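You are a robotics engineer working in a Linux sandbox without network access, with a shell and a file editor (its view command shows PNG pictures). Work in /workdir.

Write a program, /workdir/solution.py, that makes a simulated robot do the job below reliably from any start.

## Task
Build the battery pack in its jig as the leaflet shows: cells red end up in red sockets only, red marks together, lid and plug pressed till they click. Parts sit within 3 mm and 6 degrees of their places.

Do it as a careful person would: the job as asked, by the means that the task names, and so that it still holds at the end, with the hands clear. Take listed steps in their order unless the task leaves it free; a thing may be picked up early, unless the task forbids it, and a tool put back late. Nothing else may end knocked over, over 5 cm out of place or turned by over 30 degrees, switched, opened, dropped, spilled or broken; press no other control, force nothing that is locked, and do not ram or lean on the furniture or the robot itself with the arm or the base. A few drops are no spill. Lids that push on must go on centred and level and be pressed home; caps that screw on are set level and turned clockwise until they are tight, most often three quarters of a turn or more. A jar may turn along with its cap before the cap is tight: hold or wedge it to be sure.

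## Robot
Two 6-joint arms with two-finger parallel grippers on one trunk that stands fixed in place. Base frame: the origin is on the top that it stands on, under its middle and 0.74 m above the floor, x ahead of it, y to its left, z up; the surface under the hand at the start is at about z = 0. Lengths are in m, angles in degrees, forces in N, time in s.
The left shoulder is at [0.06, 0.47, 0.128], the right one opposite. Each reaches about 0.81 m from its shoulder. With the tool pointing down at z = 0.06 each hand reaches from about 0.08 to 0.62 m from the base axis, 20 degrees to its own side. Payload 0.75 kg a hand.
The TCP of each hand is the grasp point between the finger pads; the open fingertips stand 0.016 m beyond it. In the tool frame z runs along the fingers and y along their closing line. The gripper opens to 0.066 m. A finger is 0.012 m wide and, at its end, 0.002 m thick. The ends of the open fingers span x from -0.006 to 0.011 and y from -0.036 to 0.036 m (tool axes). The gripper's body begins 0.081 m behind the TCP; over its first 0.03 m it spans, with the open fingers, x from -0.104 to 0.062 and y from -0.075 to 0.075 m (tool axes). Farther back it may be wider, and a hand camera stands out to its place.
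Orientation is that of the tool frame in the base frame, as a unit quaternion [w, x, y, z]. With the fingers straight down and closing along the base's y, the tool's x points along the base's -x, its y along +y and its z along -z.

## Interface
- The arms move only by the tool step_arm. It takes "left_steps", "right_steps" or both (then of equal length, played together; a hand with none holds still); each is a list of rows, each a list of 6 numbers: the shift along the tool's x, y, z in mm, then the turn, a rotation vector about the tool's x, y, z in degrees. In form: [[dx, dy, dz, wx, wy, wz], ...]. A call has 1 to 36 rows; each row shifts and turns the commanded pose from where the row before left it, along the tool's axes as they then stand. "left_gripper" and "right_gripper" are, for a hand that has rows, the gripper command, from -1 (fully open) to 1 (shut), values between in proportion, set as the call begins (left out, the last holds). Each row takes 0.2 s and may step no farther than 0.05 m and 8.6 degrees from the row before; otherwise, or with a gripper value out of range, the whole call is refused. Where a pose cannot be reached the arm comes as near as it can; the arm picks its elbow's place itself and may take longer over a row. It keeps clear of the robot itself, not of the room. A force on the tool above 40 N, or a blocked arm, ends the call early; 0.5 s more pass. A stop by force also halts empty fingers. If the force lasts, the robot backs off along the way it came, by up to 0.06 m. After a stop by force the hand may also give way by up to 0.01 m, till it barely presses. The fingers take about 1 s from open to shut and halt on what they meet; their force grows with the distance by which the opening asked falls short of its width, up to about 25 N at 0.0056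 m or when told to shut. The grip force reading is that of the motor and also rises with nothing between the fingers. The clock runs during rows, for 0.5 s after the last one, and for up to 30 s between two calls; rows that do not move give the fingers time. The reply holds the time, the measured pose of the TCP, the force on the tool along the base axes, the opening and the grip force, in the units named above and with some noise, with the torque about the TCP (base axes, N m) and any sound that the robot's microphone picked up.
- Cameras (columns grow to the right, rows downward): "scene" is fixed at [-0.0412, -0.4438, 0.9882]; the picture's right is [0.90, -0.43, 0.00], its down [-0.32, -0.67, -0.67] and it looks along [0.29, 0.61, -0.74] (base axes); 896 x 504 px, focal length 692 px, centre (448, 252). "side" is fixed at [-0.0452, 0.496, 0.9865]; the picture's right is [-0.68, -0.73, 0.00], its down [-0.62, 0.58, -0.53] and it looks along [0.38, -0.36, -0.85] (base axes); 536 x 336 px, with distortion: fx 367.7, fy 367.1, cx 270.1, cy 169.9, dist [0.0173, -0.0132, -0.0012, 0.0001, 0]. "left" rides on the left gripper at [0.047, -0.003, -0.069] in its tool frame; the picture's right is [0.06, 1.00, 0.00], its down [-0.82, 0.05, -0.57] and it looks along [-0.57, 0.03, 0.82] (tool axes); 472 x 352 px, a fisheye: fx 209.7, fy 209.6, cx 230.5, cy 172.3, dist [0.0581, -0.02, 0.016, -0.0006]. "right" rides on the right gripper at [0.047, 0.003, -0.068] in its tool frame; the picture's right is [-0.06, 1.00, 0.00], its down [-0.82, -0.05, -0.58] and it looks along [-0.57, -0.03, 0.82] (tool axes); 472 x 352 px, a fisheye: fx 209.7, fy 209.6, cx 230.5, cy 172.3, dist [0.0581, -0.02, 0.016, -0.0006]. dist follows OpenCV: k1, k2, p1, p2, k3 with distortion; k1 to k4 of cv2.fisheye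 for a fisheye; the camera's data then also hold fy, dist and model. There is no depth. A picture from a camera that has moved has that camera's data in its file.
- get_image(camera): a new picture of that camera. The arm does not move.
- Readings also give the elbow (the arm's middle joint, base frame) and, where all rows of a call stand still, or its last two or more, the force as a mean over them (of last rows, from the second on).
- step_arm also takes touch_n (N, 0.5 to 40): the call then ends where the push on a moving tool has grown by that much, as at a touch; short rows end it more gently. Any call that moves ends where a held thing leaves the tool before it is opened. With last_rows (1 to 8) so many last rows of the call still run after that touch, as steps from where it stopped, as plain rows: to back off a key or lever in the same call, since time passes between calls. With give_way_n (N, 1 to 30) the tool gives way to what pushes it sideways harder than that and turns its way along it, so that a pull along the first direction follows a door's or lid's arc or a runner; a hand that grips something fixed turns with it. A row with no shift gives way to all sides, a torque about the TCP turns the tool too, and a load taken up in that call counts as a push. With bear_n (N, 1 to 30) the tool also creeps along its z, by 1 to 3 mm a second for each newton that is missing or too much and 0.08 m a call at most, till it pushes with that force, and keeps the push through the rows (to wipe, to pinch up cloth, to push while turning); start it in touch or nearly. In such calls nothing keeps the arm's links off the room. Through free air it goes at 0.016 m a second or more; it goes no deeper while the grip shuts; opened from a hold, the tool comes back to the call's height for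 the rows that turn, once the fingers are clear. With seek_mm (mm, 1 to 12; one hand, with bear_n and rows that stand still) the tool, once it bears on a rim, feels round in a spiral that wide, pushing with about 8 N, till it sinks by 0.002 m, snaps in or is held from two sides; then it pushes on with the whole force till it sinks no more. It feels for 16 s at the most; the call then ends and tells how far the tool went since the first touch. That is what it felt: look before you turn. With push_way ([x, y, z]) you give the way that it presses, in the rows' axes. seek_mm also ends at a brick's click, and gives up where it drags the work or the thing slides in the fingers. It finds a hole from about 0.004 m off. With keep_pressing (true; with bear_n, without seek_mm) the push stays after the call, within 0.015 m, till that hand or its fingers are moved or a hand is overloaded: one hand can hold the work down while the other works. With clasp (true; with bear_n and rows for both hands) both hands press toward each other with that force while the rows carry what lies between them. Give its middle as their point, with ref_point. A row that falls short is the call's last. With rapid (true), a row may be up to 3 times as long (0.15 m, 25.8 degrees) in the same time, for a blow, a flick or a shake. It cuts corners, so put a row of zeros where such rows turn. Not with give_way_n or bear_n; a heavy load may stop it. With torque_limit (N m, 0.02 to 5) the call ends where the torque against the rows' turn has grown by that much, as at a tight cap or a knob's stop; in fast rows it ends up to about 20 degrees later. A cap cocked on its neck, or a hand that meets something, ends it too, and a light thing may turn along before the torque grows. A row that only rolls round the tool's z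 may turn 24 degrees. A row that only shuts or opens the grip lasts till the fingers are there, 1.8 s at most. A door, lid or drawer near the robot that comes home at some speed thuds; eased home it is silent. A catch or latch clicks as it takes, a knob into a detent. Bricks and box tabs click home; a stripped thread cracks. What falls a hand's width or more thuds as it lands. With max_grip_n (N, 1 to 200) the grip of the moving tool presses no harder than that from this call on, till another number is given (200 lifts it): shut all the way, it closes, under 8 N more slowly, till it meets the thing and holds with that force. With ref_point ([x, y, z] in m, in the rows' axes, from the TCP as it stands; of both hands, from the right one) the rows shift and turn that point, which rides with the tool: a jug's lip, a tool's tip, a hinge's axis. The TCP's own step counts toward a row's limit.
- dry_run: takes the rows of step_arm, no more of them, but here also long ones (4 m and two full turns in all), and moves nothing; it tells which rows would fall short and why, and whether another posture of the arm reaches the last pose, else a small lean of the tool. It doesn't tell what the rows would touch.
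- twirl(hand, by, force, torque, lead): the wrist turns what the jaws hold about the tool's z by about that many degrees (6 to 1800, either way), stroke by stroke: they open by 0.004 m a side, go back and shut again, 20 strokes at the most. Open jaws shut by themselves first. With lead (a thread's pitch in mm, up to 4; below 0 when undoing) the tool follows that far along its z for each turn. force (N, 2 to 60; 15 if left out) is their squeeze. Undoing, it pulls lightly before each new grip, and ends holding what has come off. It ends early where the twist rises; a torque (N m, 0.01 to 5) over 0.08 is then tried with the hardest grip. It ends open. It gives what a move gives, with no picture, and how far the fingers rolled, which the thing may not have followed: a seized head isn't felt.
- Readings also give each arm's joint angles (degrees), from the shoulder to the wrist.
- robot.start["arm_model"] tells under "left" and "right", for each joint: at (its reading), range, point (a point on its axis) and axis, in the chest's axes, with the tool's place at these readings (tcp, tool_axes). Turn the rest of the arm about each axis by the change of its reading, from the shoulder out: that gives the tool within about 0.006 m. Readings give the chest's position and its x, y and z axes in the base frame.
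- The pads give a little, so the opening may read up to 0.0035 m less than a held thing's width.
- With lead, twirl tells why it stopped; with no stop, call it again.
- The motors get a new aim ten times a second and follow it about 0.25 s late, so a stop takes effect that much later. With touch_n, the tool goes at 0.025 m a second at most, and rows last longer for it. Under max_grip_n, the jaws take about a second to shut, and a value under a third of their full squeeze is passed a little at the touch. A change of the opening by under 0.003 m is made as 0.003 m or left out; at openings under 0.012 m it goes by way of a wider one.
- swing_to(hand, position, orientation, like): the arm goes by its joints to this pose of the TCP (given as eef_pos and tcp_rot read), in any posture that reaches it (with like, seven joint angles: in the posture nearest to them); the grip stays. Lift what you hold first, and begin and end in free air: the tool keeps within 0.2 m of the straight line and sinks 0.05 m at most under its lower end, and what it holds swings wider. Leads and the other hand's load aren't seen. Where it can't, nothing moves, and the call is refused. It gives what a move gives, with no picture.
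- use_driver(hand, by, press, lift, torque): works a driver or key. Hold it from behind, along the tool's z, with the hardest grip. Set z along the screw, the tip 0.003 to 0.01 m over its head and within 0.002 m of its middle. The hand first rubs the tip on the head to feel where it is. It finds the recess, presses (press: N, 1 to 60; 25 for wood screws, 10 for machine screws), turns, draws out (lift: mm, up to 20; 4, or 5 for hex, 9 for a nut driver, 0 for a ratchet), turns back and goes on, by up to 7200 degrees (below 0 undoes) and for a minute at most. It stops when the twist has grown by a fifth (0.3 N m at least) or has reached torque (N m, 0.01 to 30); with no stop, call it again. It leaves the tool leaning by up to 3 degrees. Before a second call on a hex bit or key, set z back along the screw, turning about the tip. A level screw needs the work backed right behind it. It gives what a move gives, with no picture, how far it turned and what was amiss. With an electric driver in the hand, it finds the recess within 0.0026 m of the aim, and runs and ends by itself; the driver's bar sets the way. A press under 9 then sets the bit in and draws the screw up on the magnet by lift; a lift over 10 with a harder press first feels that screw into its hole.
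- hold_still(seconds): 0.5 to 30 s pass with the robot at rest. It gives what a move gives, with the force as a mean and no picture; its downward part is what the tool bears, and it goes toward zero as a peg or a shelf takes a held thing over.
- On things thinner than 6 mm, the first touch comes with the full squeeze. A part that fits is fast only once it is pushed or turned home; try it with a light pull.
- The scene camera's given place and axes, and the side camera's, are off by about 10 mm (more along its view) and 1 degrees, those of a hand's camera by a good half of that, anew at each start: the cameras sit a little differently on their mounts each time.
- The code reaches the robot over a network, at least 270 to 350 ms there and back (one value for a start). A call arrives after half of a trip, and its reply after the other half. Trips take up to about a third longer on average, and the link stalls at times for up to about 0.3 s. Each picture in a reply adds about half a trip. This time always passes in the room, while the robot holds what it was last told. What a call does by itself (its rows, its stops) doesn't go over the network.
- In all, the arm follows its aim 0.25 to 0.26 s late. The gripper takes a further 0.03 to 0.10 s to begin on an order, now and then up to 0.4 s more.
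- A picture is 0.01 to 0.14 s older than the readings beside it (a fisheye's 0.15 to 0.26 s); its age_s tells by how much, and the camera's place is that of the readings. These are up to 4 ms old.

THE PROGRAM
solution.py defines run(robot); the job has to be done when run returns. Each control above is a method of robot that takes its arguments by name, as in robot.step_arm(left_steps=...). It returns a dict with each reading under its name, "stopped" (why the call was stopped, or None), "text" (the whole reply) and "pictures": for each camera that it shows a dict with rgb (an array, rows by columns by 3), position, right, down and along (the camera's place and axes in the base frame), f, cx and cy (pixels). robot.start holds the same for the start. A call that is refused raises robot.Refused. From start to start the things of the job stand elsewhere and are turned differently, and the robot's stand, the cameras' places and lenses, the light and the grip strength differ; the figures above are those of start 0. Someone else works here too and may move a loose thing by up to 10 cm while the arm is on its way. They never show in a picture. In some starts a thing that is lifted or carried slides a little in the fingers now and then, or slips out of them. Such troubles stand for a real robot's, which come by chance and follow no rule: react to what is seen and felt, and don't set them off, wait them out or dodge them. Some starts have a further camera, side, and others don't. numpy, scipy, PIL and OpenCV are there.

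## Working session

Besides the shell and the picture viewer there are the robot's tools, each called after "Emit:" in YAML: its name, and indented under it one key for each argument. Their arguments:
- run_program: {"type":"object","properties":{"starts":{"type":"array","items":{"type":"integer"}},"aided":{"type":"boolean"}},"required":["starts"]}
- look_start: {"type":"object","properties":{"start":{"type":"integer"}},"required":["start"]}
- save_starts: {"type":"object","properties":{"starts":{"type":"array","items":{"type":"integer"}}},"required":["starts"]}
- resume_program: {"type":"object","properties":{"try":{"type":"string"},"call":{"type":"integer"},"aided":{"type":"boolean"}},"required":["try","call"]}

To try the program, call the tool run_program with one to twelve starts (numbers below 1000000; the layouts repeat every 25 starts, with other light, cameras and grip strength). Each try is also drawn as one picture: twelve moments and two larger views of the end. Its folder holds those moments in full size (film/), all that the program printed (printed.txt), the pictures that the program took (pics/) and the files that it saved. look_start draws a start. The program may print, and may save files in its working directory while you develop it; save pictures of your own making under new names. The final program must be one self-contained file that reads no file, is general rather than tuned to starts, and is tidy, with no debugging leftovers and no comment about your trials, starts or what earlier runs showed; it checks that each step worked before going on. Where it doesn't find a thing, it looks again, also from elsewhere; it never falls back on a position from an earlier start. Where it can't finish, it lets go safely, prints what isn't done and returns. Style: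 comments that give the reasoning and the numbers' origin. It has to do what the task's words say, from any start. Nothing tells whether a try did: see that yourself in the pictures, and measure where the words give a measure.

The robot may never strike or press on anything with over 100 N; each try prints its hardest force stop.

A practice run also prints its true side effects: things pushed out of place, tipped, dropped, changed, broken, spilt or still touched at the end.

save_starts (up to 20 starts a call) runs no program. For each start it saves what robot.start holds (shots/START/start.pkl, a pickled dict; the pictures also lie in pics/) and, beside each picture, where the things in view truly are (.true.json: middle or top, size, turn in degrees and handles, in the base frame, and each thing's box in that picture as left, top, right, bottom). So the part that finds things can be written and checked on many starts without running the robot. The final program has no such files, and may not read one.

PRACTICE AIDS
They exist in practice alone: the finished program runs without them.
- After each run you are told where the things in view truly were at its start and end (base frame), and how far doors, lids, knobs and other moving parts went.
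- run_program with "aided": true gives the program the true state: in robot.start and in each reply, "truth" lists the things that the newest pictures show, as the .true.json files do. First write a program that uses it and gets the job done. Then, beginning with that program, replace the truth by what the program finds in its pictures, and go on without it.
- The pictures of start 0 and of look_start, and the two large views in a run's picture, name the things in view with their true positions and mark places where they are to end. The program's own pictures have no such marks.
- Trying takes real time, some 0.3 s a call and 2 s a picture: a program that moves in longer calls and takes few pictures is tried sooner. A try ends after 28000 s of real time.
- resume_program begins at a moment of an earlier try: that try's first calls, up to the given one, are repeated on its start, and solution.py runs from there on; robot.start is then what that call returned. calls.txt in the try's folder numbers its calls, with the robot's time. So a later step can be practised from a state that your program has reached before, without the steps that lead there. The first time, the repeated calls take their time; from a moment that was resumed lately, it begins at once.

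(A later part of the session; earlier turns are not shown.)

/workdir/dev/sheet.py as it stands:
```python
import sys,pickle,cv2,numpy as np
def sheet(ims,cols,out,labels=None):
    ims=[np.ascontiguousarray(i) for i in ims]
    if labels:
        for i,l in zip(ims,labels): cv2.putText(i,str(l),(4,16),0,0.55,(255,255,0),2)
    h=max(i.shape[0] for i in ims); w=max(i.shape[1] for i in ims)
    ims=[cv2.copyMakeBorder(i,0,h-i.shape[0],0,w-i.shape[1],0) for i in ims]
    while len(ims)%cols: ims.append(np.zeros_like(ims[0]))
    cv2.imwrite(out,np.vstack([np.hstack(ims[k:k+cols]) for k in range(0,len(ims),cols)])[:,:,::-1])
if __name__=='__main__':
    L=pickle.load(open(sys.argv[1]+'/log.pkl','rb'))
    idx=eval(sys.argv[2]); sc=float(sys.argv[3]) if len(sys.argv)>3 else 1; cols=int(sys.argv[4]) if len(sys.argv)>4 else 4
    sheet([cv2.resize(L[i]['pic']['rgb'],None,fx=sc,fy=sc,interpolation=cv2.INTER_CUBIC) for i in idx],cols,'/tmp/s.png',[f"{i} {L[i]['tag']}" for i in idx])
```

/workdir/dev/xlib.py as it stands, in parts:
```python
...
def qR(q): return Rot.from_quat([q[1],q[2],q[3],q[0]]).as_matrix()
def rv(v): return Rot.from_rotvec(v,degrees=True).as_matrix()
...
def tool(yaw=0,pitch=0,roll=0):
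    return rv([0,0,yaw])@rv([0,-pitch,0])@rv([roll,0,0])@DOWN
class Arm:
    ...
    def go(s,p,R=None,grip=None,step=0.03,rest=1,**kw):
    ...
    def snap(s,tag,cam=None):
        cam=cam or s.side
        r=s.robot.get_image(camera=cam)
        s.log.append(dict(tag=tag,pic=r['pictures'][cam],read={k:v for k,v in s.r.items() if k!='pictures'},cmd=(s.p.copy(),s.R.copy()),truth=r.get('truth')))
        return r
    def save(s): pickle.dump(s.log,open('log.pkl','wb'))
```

View /tmp/s.png

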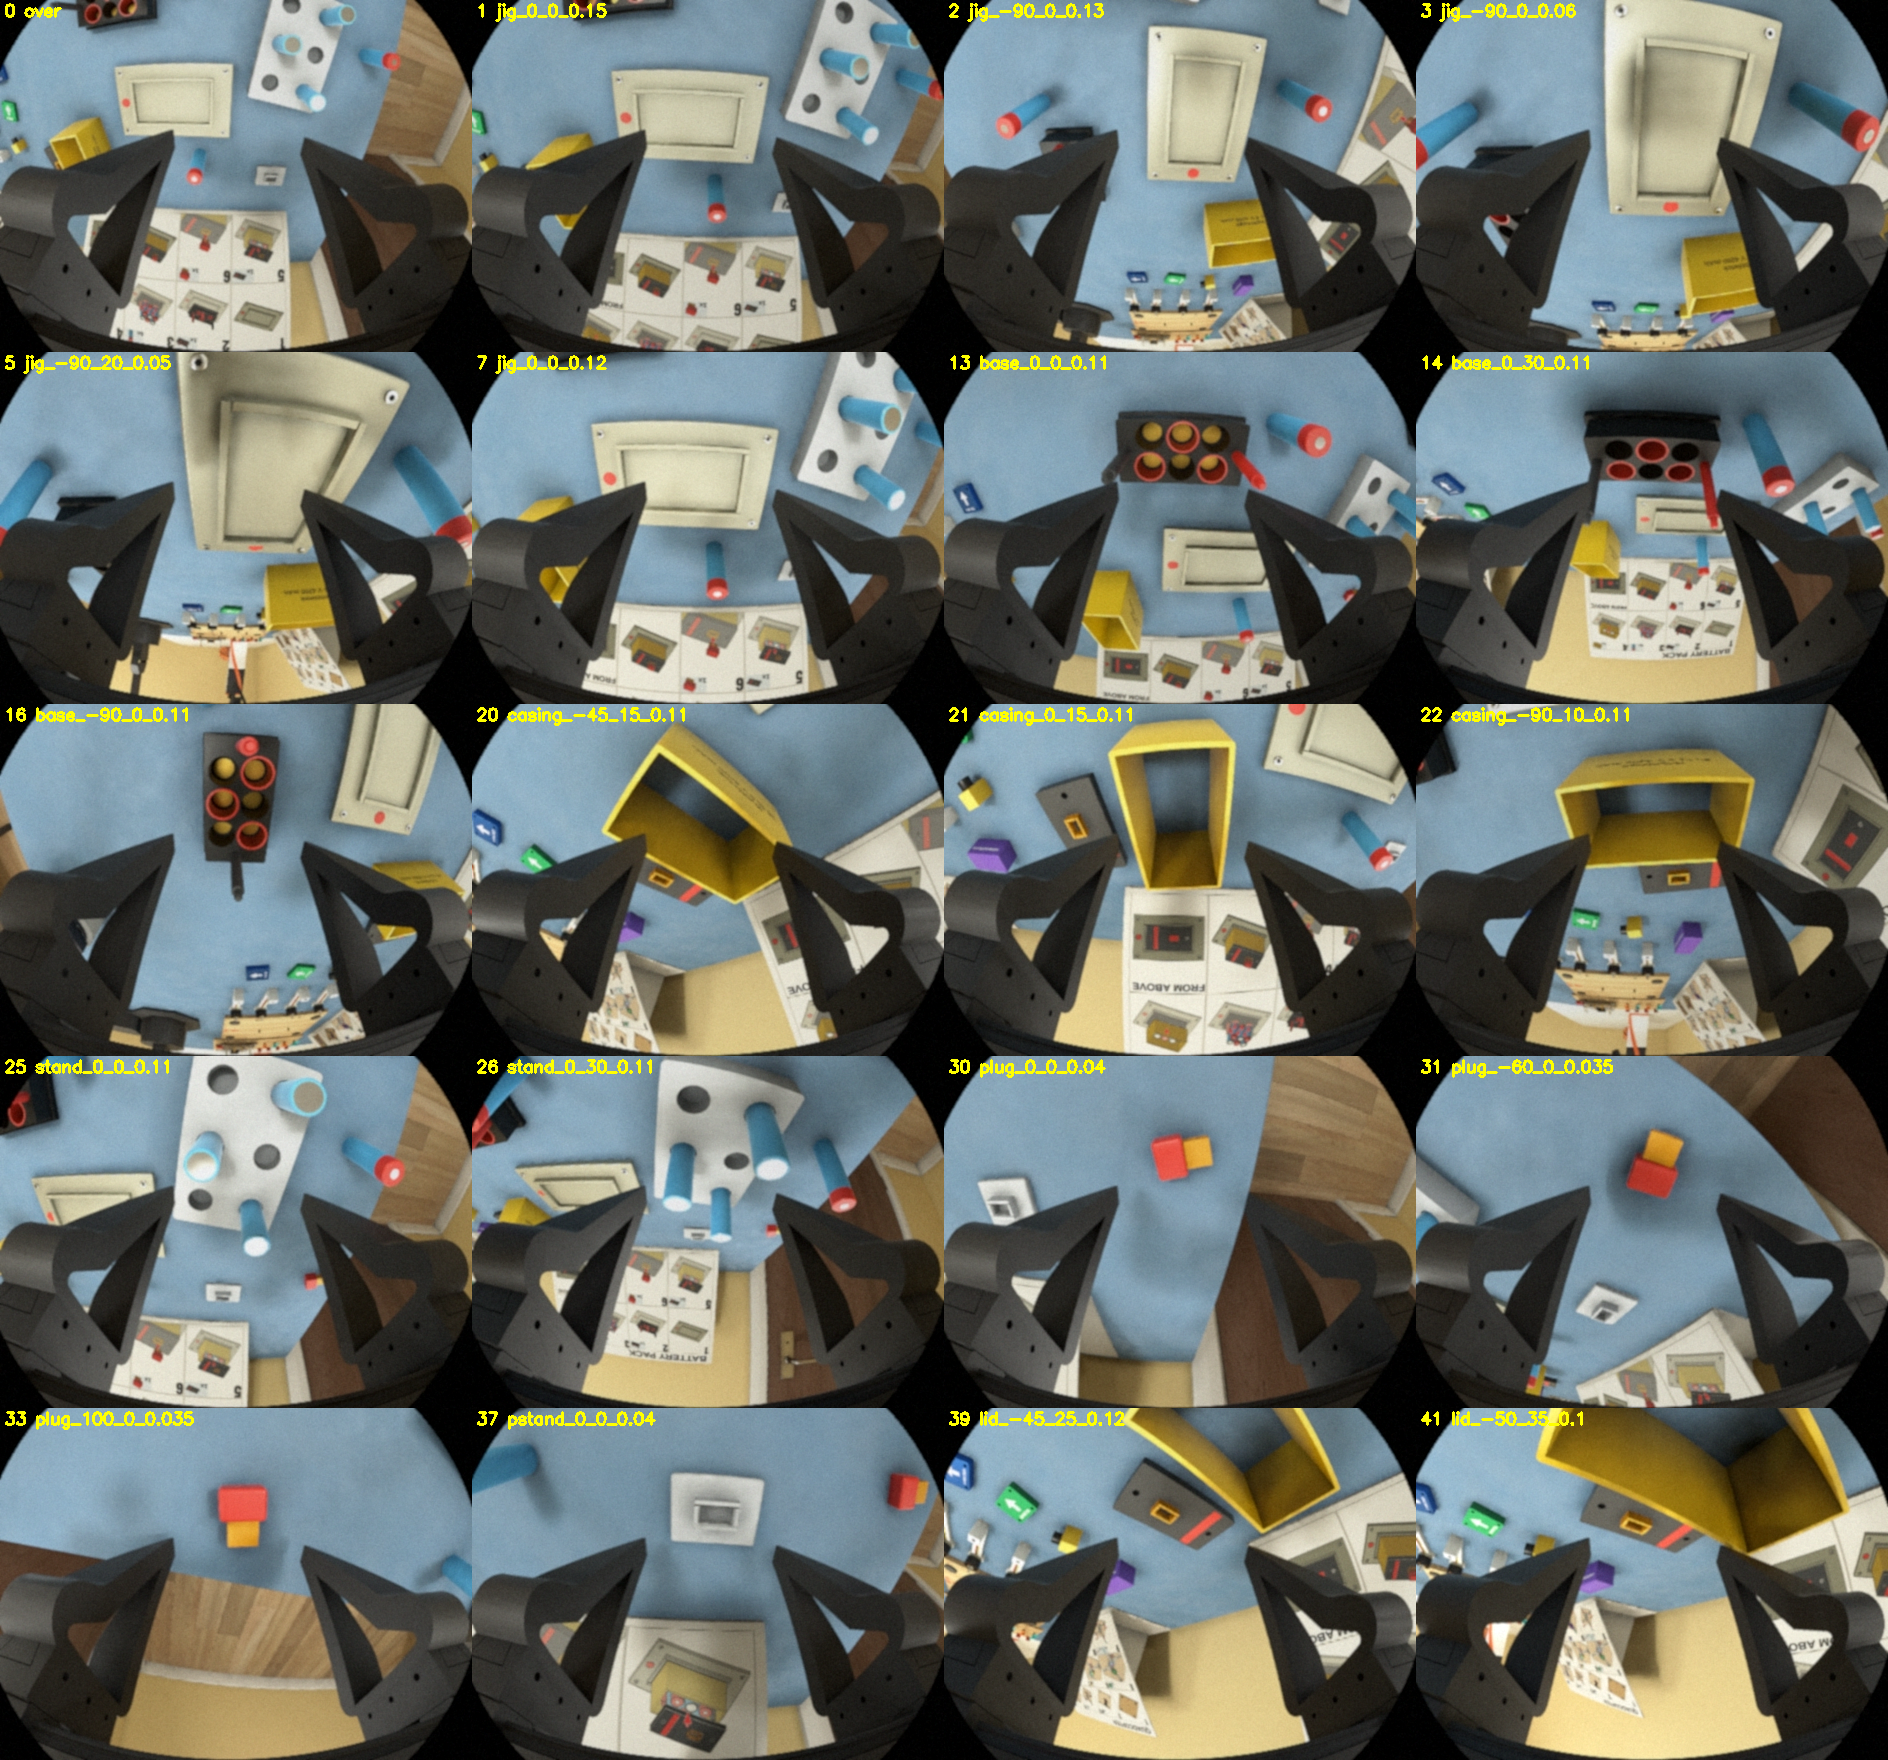

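```bash
cd /workdir; cat > dev/crop.py <<'E'
import sys,pickle,cv2,numpy as np
from sheet import sheet
L=pickle.load(open(sys.argv[1]+'/log.pkl','rb'))
S=eval(sys.argv[2]); W=int(sys.argv[3]); cols=int(sys.argv[4]); gam=float(sys.argv[5]) if len(sys.argv)>5 else 1
out=[]
for i,x,y,w in S:
    im=L[i]['pic']['rgb']; im=cv2.copyMakeBorder(im,200,200,200,200,0)[200+y-w*3//8:200+y+w*3//8,200+x-w//2:200+x+w//2]
    im=(255*(im/255.)**gam).astype(np.uint8)
    out.append(cv2.resize(im,(W,W*3//4),interpolation=cv2.INTER_CUBIC))
sheet(out,cols,'/tmp/s.png',[s[0] for s in S])
E
python3 dev/crop.py runs/005_start0 "[(13,245,105,200),(14,240,115,200),(16,240,105,240),(5,290,105,280),(30,240,100,100),(33,243,108,100),(37,245,105,120),(39,235,95,160),(31,238,105,100)]" 600 3 0.7
```

```text
(no output)
```

View /tmp/s.png

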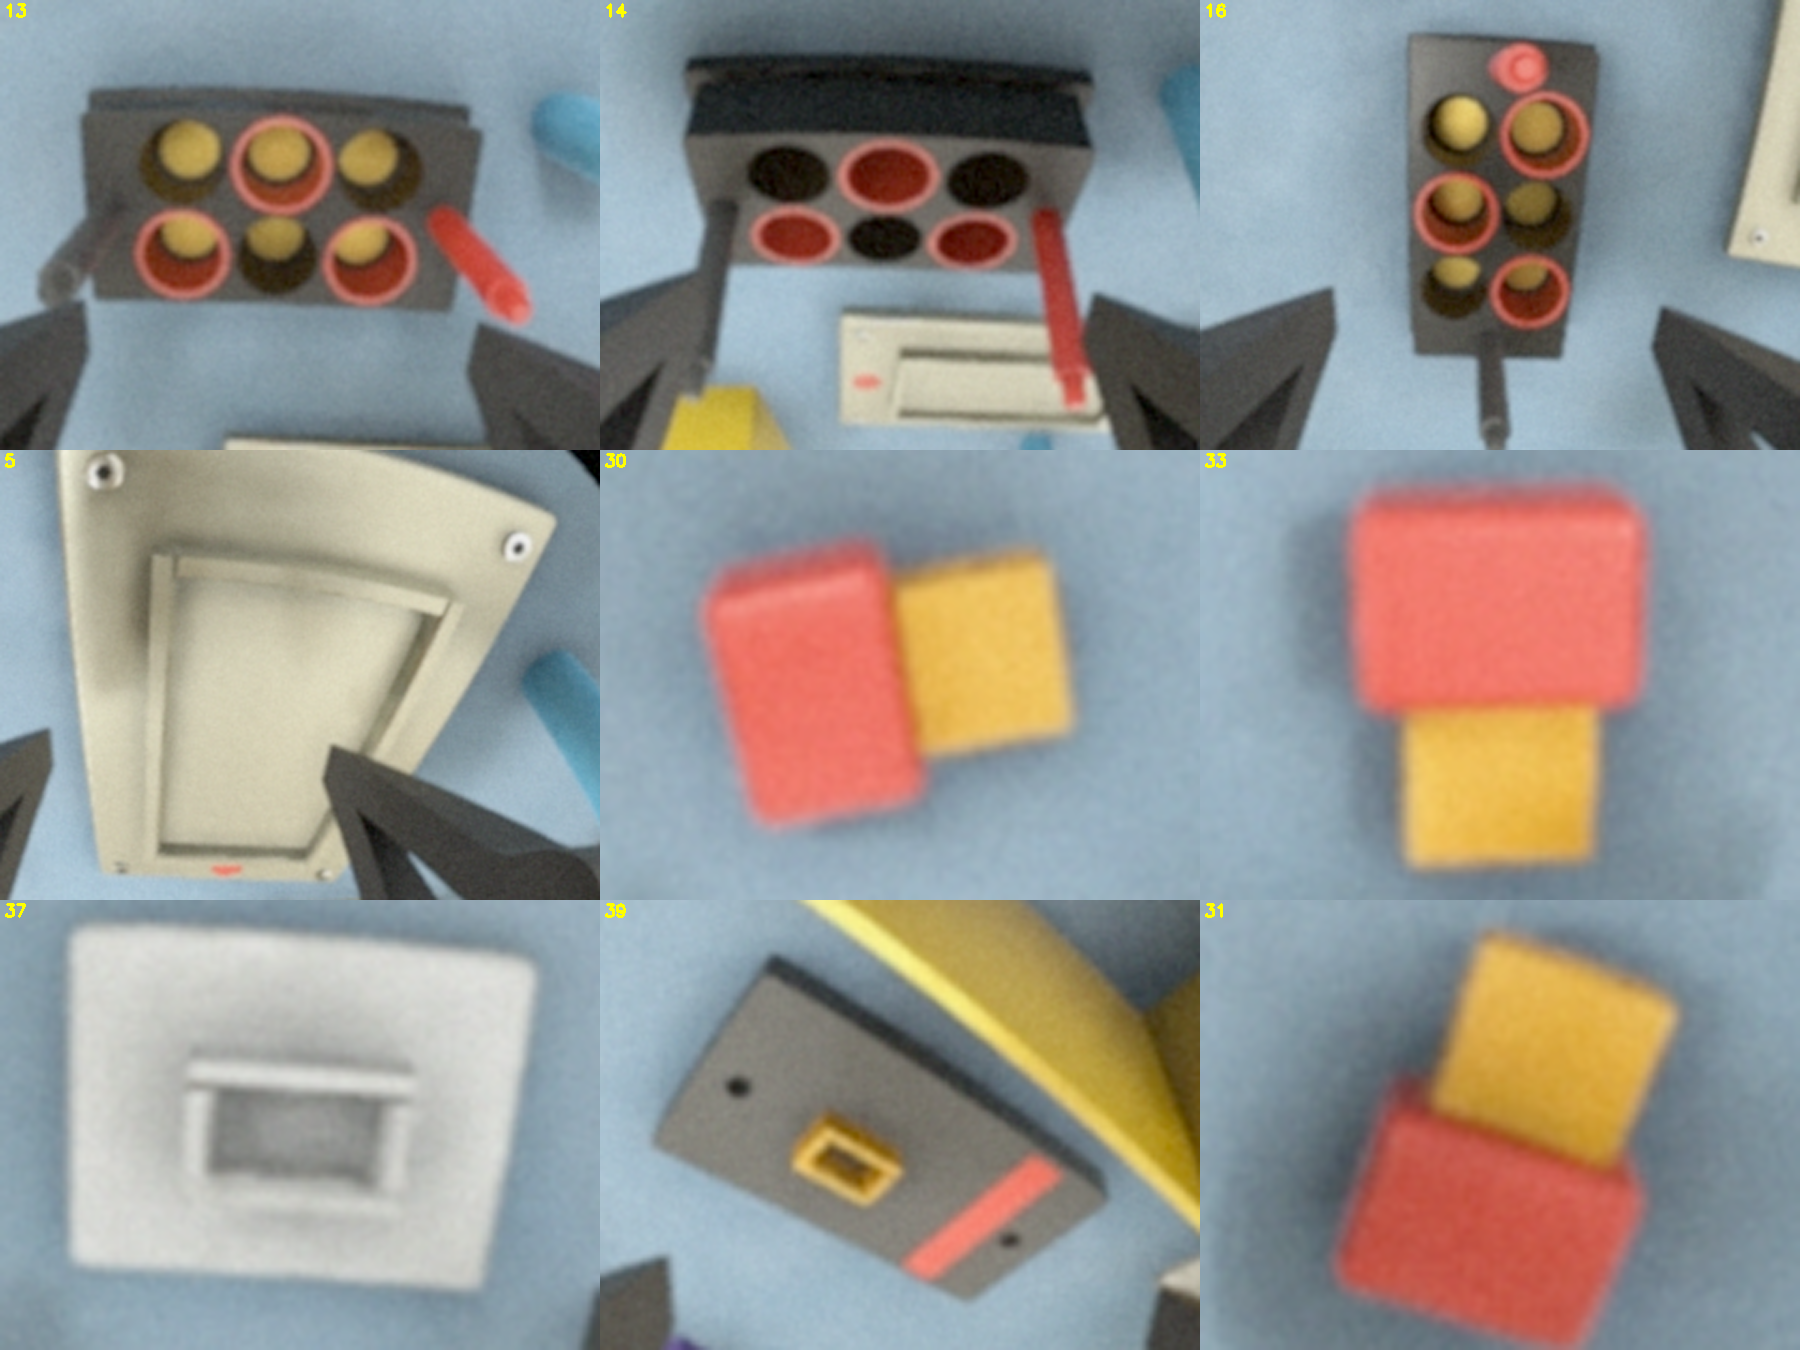

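```bash
cd /workdir; cat > /tmp/t.py <<'E'
import sys; sys.path.insert(0,'dev')
from sheet import sheet
from xlib import *
import cv2
ims=[]
for i in range(20):
    d=pickle.load(open(f'shots/{i}/start.pkl','rb')); p=d['pictures']['left']
    R=qR(d['left_tcp_rot']); C=np.array([p['right'],p['down'],p['along']]).T
    if i<8: print(i,np.round(R.T@(p['position']-np.array(d['left_eef_pos'])),4),np.round((R.T@C).T.ravel(),3),p['f'],p['cx'],p['cy'],p['dist'])
    im=p['rgb'].copy()
    cv2.drawMarker(im,(172,140),(255,0,0),0,8); cv2.drawMarker(im,(303,140),(255,0,0),0,8)
    ims.append(im)
sheet(ims[:16],4,'/tmp/s.png',range(20))
E
python3 /tmp/t.py
```

```text
0 [ 0.047  -0.0031 -0.0686] [ 0.06   0.998  0.001 -0.817  0.049 -0.575 -0.574  0.034  0.818] 209.7 230.5 172.3 [ 0.0581 -0.02    0.016  -0.0006]
1 [ 0.0474 -0.0031 -0.0682] [ 0.06   0.998 -0.    -0.816  0.049 -0.576 -0.575  0.035  0.818] 209.7 230.5 172.3 [ 0.0581 -0.02    0.016  -0.0006]
2 [ 0.0475 -0.0027 -0.0683] [ 0.061  0.998 -0.    -0.817  0.049 -0.575 -0.574  0.035  0.818] 209.7 230.5 172.3 [ 0.0581 -0.02    0.016  -0.0006]
3 [ 0.047  -0.0032 -0.0686] [ 0.059  0.998 -0.001 -0.818  0.048 -0.573 -0.572  0.034  0.82 ] 209.7 230.5 172.3 [ 0.0581 -0.02    0.016  -0.0006]
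4 [ 0.0472 -0.0033 -0.0684] [ 0.061  0.998 -0.    -0.817  0.05  -0.575 -0.574  0.035  0.818] 209.7 230.5 172.3 [ 0.0581 -0.02    0.016  -0.0006]
5 [ 0.0472 -0.0026 -0.0685] [ 0.061  0.998 -0.    -0.817  0.05  -0.575 -0.574  0.036  0.818] 209.7 230.5 172.3 [ 0.0581 -0.02    0.016  -0.0006]
6 [ 0.0468 -0.0031 -0.0688] [ 0.061  0.998  0.002 -0.817  0.051 -0.574 -0.573  0.033  0.819] 209.7 230.5 172.3 [ 0.0581 -0.02    0.016  -0.0006]
7 [ 0.0471 -0.0023 -0.0684] [ 0.06   0.998 -0.003 -0.816  0.047 -0.576 -0.575  0.037  0.817] 209.7 230.5 172.3 [ 0.0581 -0.02    0.016  -0.0006]
```

View /tmp/s.png

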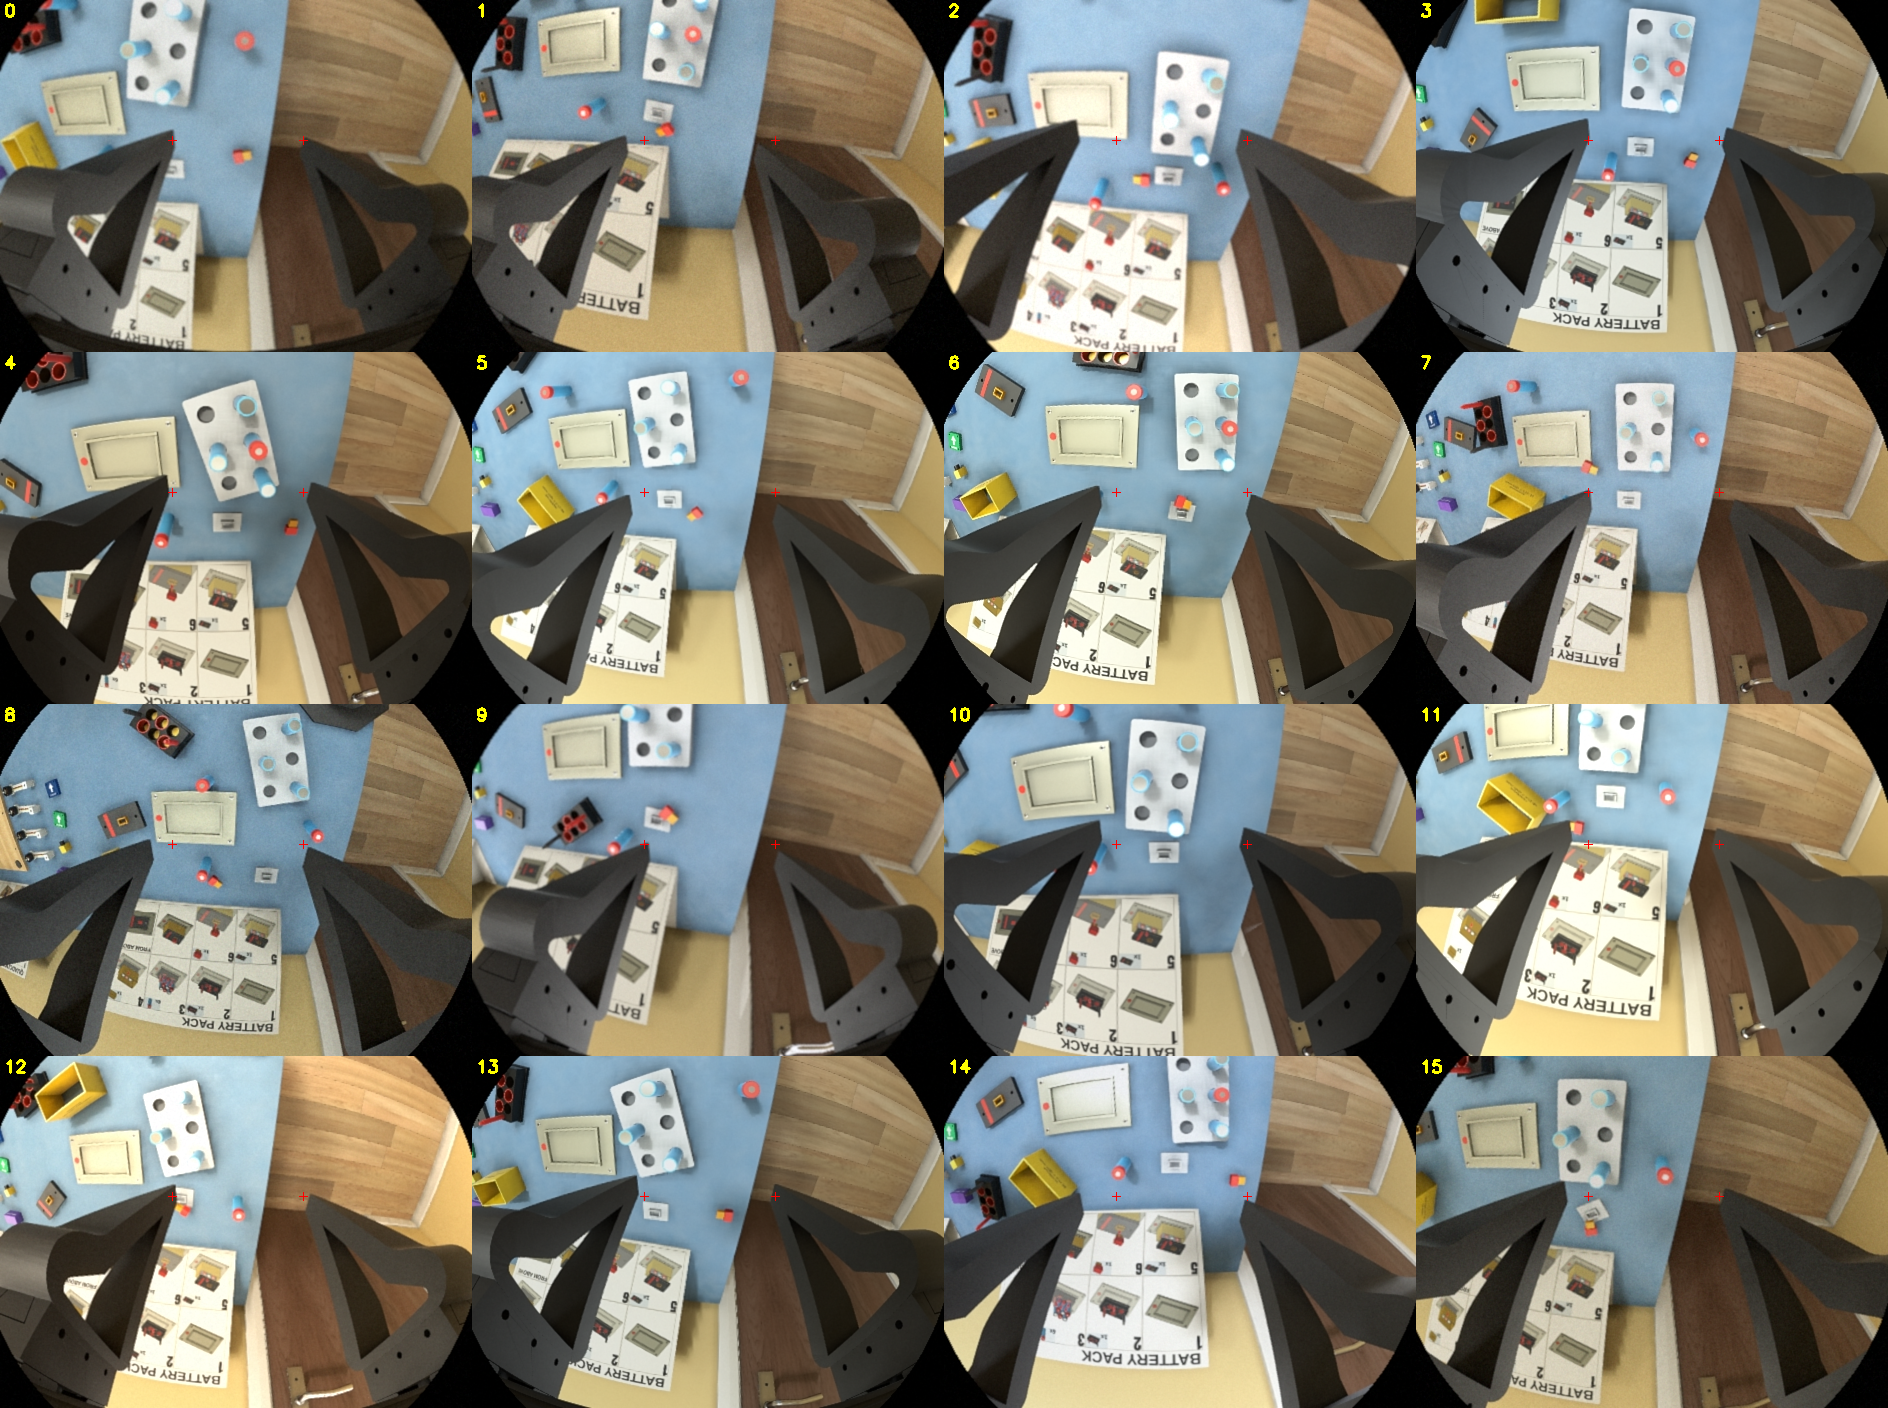

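```bash
cd /workdir
cat > dev/vis.py <<'E'
import numpy as np, cv2
from scipy.spatial.transform import Rotation as Rot
def pose(R=None,p=(0,0,0)):
    T=np.eye(4); T[:3,3]=p
    if R is not None: T[:3,:3]=R
    return T
def inv(T): return pose(T[:3,:3].T,-T[:3,:3].T@T[:3,3])
def rot(v): return cv2.Rodrigues(np.asarray(v,float))[0]
def rotvec(R): return Rot.from_matrix(R).as_rotvec()
def exp6(x): return pose(rot(x[3:6]),x[:3])
def log6(T): return np.r_[T[:3,3],rotvec(T[:3,:3])]
def apply(T,P): return P@T[:3,:3].T+T[:3,3]
def flat(x,y,z,yaw): return pose(rot([0,0,yaw]),(x,y,z))
class Pic:
    def __init__(s,d):
        s.rgb=d['rgb']; s.img=d['rgb'].astype(np.float32)
        s.f=np.array([d['f'],d.get('fy',d['f'])]); s.c=np.array([d['cx'],d['cy']]); s.k=d.get('dist'); s.model=d.get('model')
        s.T=pose(Rot.from_matrix(np.array([d['right'],d['down'],d['along']]).T).as_matrix(),d['position'])
        th=np.linspace(0,1.4,200)
        if s.model=='fisheye': s.tab=(s.bend(th),th)
    def bend(s,t):
        k=s.k; t2=t*t
        return t*(1+t2*(k[0]+t2*(k[1]+t2*(k[2]+t2*k[3]))))
    def project(s,P):
        r=np.hypot(P[...,0],P[...,1])+1e-12
        if s.model=='fisheye':
            return P[...,:2]*(s.bend(np.minimum(np.arctan2(r,P[...,2]),1.5))/r)[...,None]*s.f+s.c
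        x=P[...,:2]/P[...,2:]
        if s.model=='radial':
            r2=(x*x).sum(-1,keepdims=True); x=x*(1+r2*(s.k[0]+r2*s.k[1]))
        return x*s.f+s.c
    def rays(s,uv):
        x=(np.asarray(uv,float)-s.c)/s.f; r=np.hypot(x[...,0],x[...,1])+1e-12
        t=np.interp(r,*s.tab) if s.model=='fisheye' else np.arctan(r)
        return np.concatenate([x*(np.sin(t)/r)[...,None],np.cos(t)[...,None]],-1)
    def sample(s,uv,img=None):
        img=s.img if img is None else img
        m=uv.reshape(-1,uv.shape[-2],2).astype(np.float32)
        return cv2.remap(img,m,None,cv2.INTER_LINEAR,borderMode=cv2.BORDER_REPLICATE).reshape(uv.shape[:-1]+img.shape[2:])
def line(a,b,n):
    a,b=np.array(a,float),np.array(b,float); t=(np.arange(n)+1.)/(n+1)
    return a+t[:,None]*(b-a),np.tile((b-a)/np.linalg.norm(b-a),(n,1))
def rect(cx,cy,hx,hy,z,nx,ny):
    c=[(cx+hx,cy-hy,z),(cx+hx,cy+hy,z),(cx-hx,cy+hy,z),(cx-hx,cy-hy,z)]
    L=[line(c[i],c[(i+1)%4],[ny,nx][i%2]) for i in range(4)]
    return np.vstack([l[0] for l in L]),np.vstack([l[1] for l in L])
def circle(cx,cy,r,z,n):
    a=(np.arange(n)+.5)*2*np.pi/n
    return np.c_[cx+r*np.cos(a),cy+r*np.sin(a),np.full(n,z)],np.c_[-np.sin(a),np.cos(a),0*a]
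E
cat > /tmp/t.py <<'E'
import sys; sys.path.insert(0,'dev')
from vis import *; import pickle
from sheet import sheet
L=pickle.load(open('runs/005_start0/log.pkl','rb'))
ims=[]
for i in [0,1,2,3,6,7,8,9,10]:
    p=Pic(L[i]['pic'])
    g=np.stack(np.meshgrid(np.arange(600)*.0004+.34-.12,.235+.12-np.arange(600)*.0004),-1)
    P=np.dstack([g,np.full((600,600),.006)])
    ims.append(p.sample(p.project(apply(inv(p.T),P))).astype(np.uint8))
sheet(ims[:6],3,'/tmp/s.png',range(9))
im=L[3]['pic']['rgb'].astype(int)
print(im[100,178:200]); 
E
python3 /tmp/t.py
```

```text
[[135 162 180]
 [131 160 175]
 [127 156 171]
 [128 155 171]
 [126 153 169]
 [120 147 161]
 [117 143 156]
 [118 139 154]
 [117 136 146]
 [124 141 143]
 [146 154 150]
 [188 189 179]
 [223 223 207]
 [233 233 213]
 [234 231 210]
 [233 230 206]
 [233 230 204]
 [222 220 194]
 [225 224 196]
 [223 220 192]
 [221 218 190]
 [214 213 183]]
```

View /tmp/s.png

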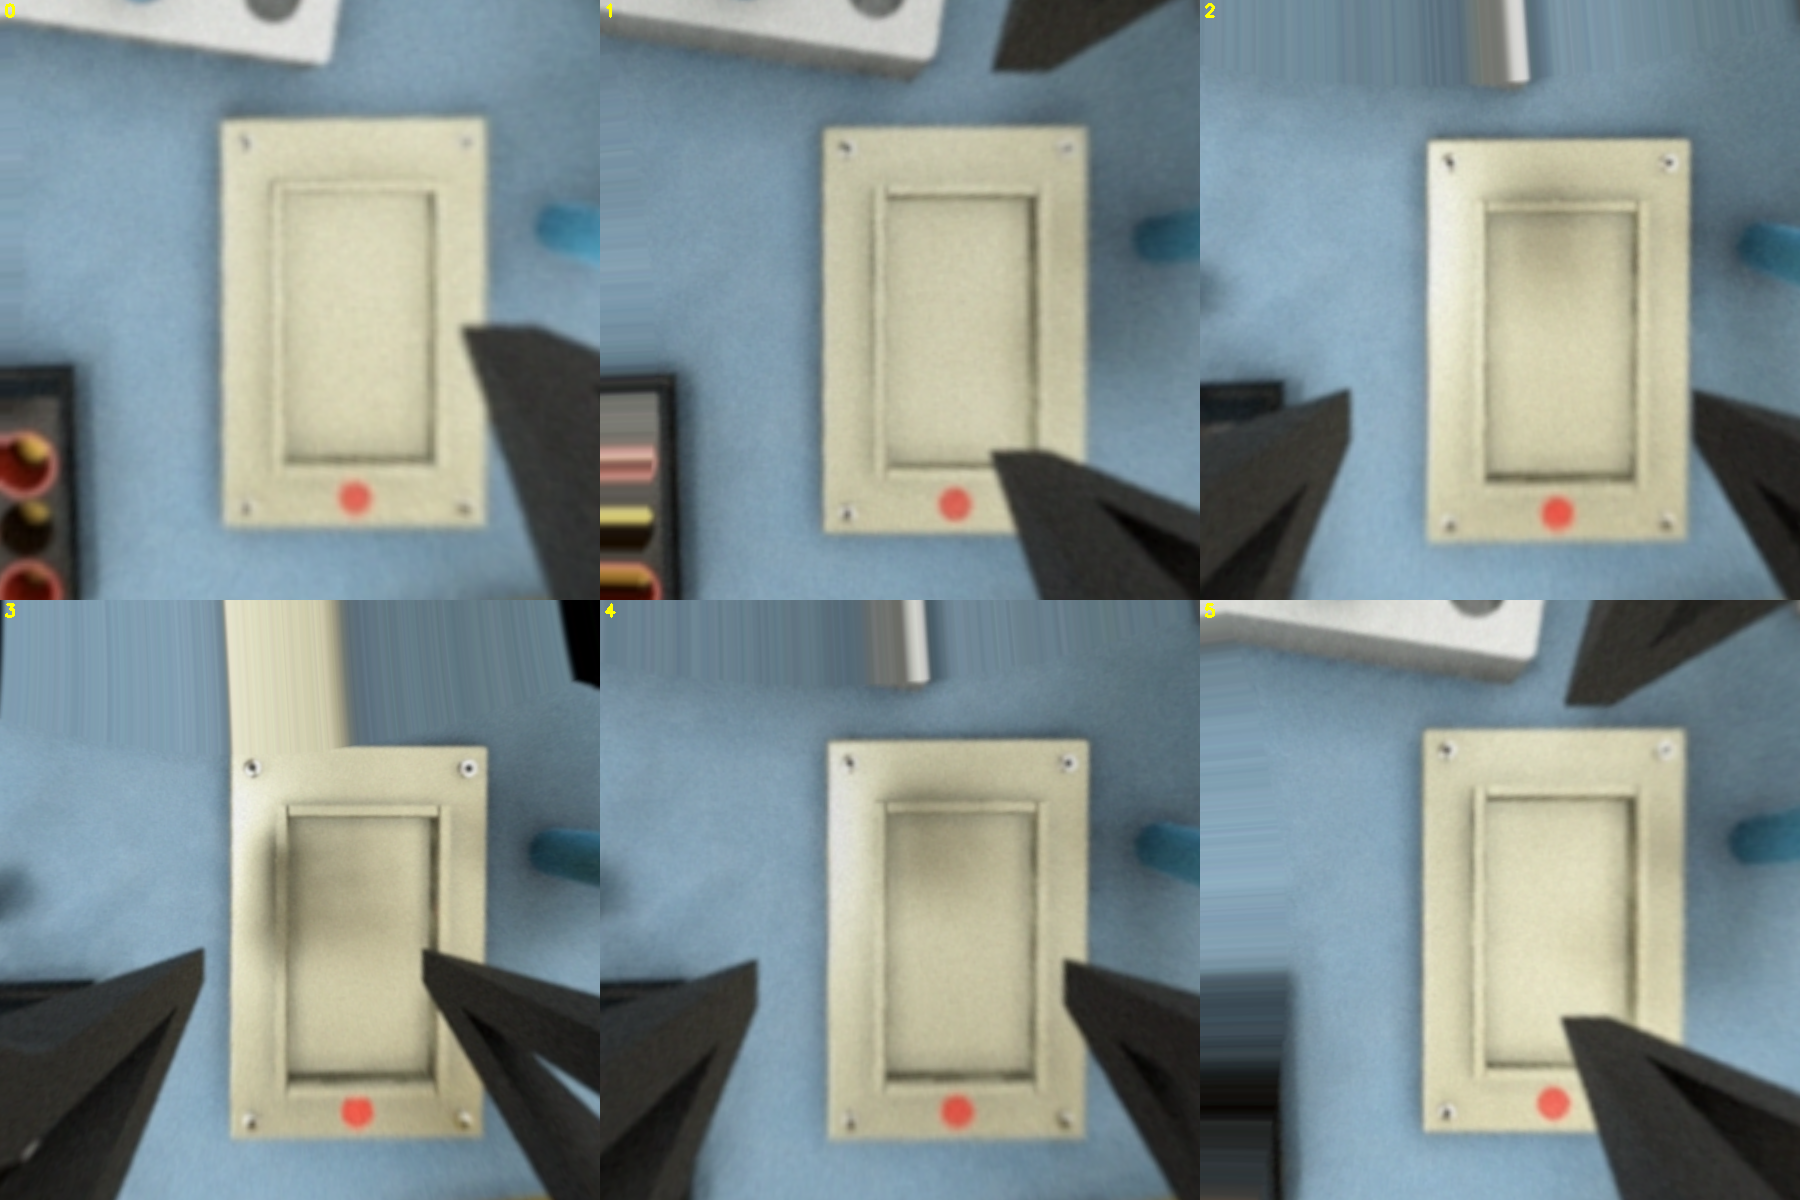

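```bash
cd /workdir; cat dev/xlib.py > solution.py; cat >> solution.py <<'E'
def run(robot):
    a=Arm(robot)
    rng=np.random.default_rng(1)
    st=[t for t in robot.start['truth']['things'] if t['name']=='cell stand'] if isinstance(robot.start['truth'],dict) else [t for t in robot.start['truth'] if t['name']=='cell stand']
    J=np.array([st[0]['centre'][0] if st else 0.31,0.235,0.0])
    def view(tag,yaw,pitch,roll,z,aim=(-0.25,0,0.97),via=None):
        R=tool(yaw,pitch,roll)
        d=R@np.array(aim); cam=R@np.array([0.047,0,-0.069])
        k=(z+cam[2]-J[2])/-d[2]
        p=J-k*d-cam
        if via is not None: a.go(p+via[:3],R@rv(via[3:]))
        a.go(p,R,rest=2); a.snap(tag)
    try:
        a.go([0.33,0.3,0.24],tool(),rest=2); a.snap('over')
        for yaw in (-120,-90,-45,0,45,90,120): view('roll',yaw,0,0,0.14)
        for k in range(6):
            for s in (1,-1):
                v=np.zeros(6); v[k]=s*(0.02 if k<3 else 6)
                view(f'hys{k}{s}',0,0,0,0.15,via=v)
        for k in range(16):
            view('rand',rng.uniform(-110,110),rng.uniform(-20,30),rng.uniform(-15,15),rng.uniform(0.15,0.26),aim=(rng.uniform(-.35,-.15),rng.uniform(-.3,.3),.95))
        a.go([0.3,0.15,0.2],tool(-30,0),rest=2)
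        for g in (-1,-0.5,0,0.4,1,0,-1):
            a.go(a.p,grip=g,rest=6); a.snap(f'fing{g}'); print(g,a.r['left_opening'],a.r['left_gripper_force'])
    finally: a.save()
E
```

```text
(no output)
```

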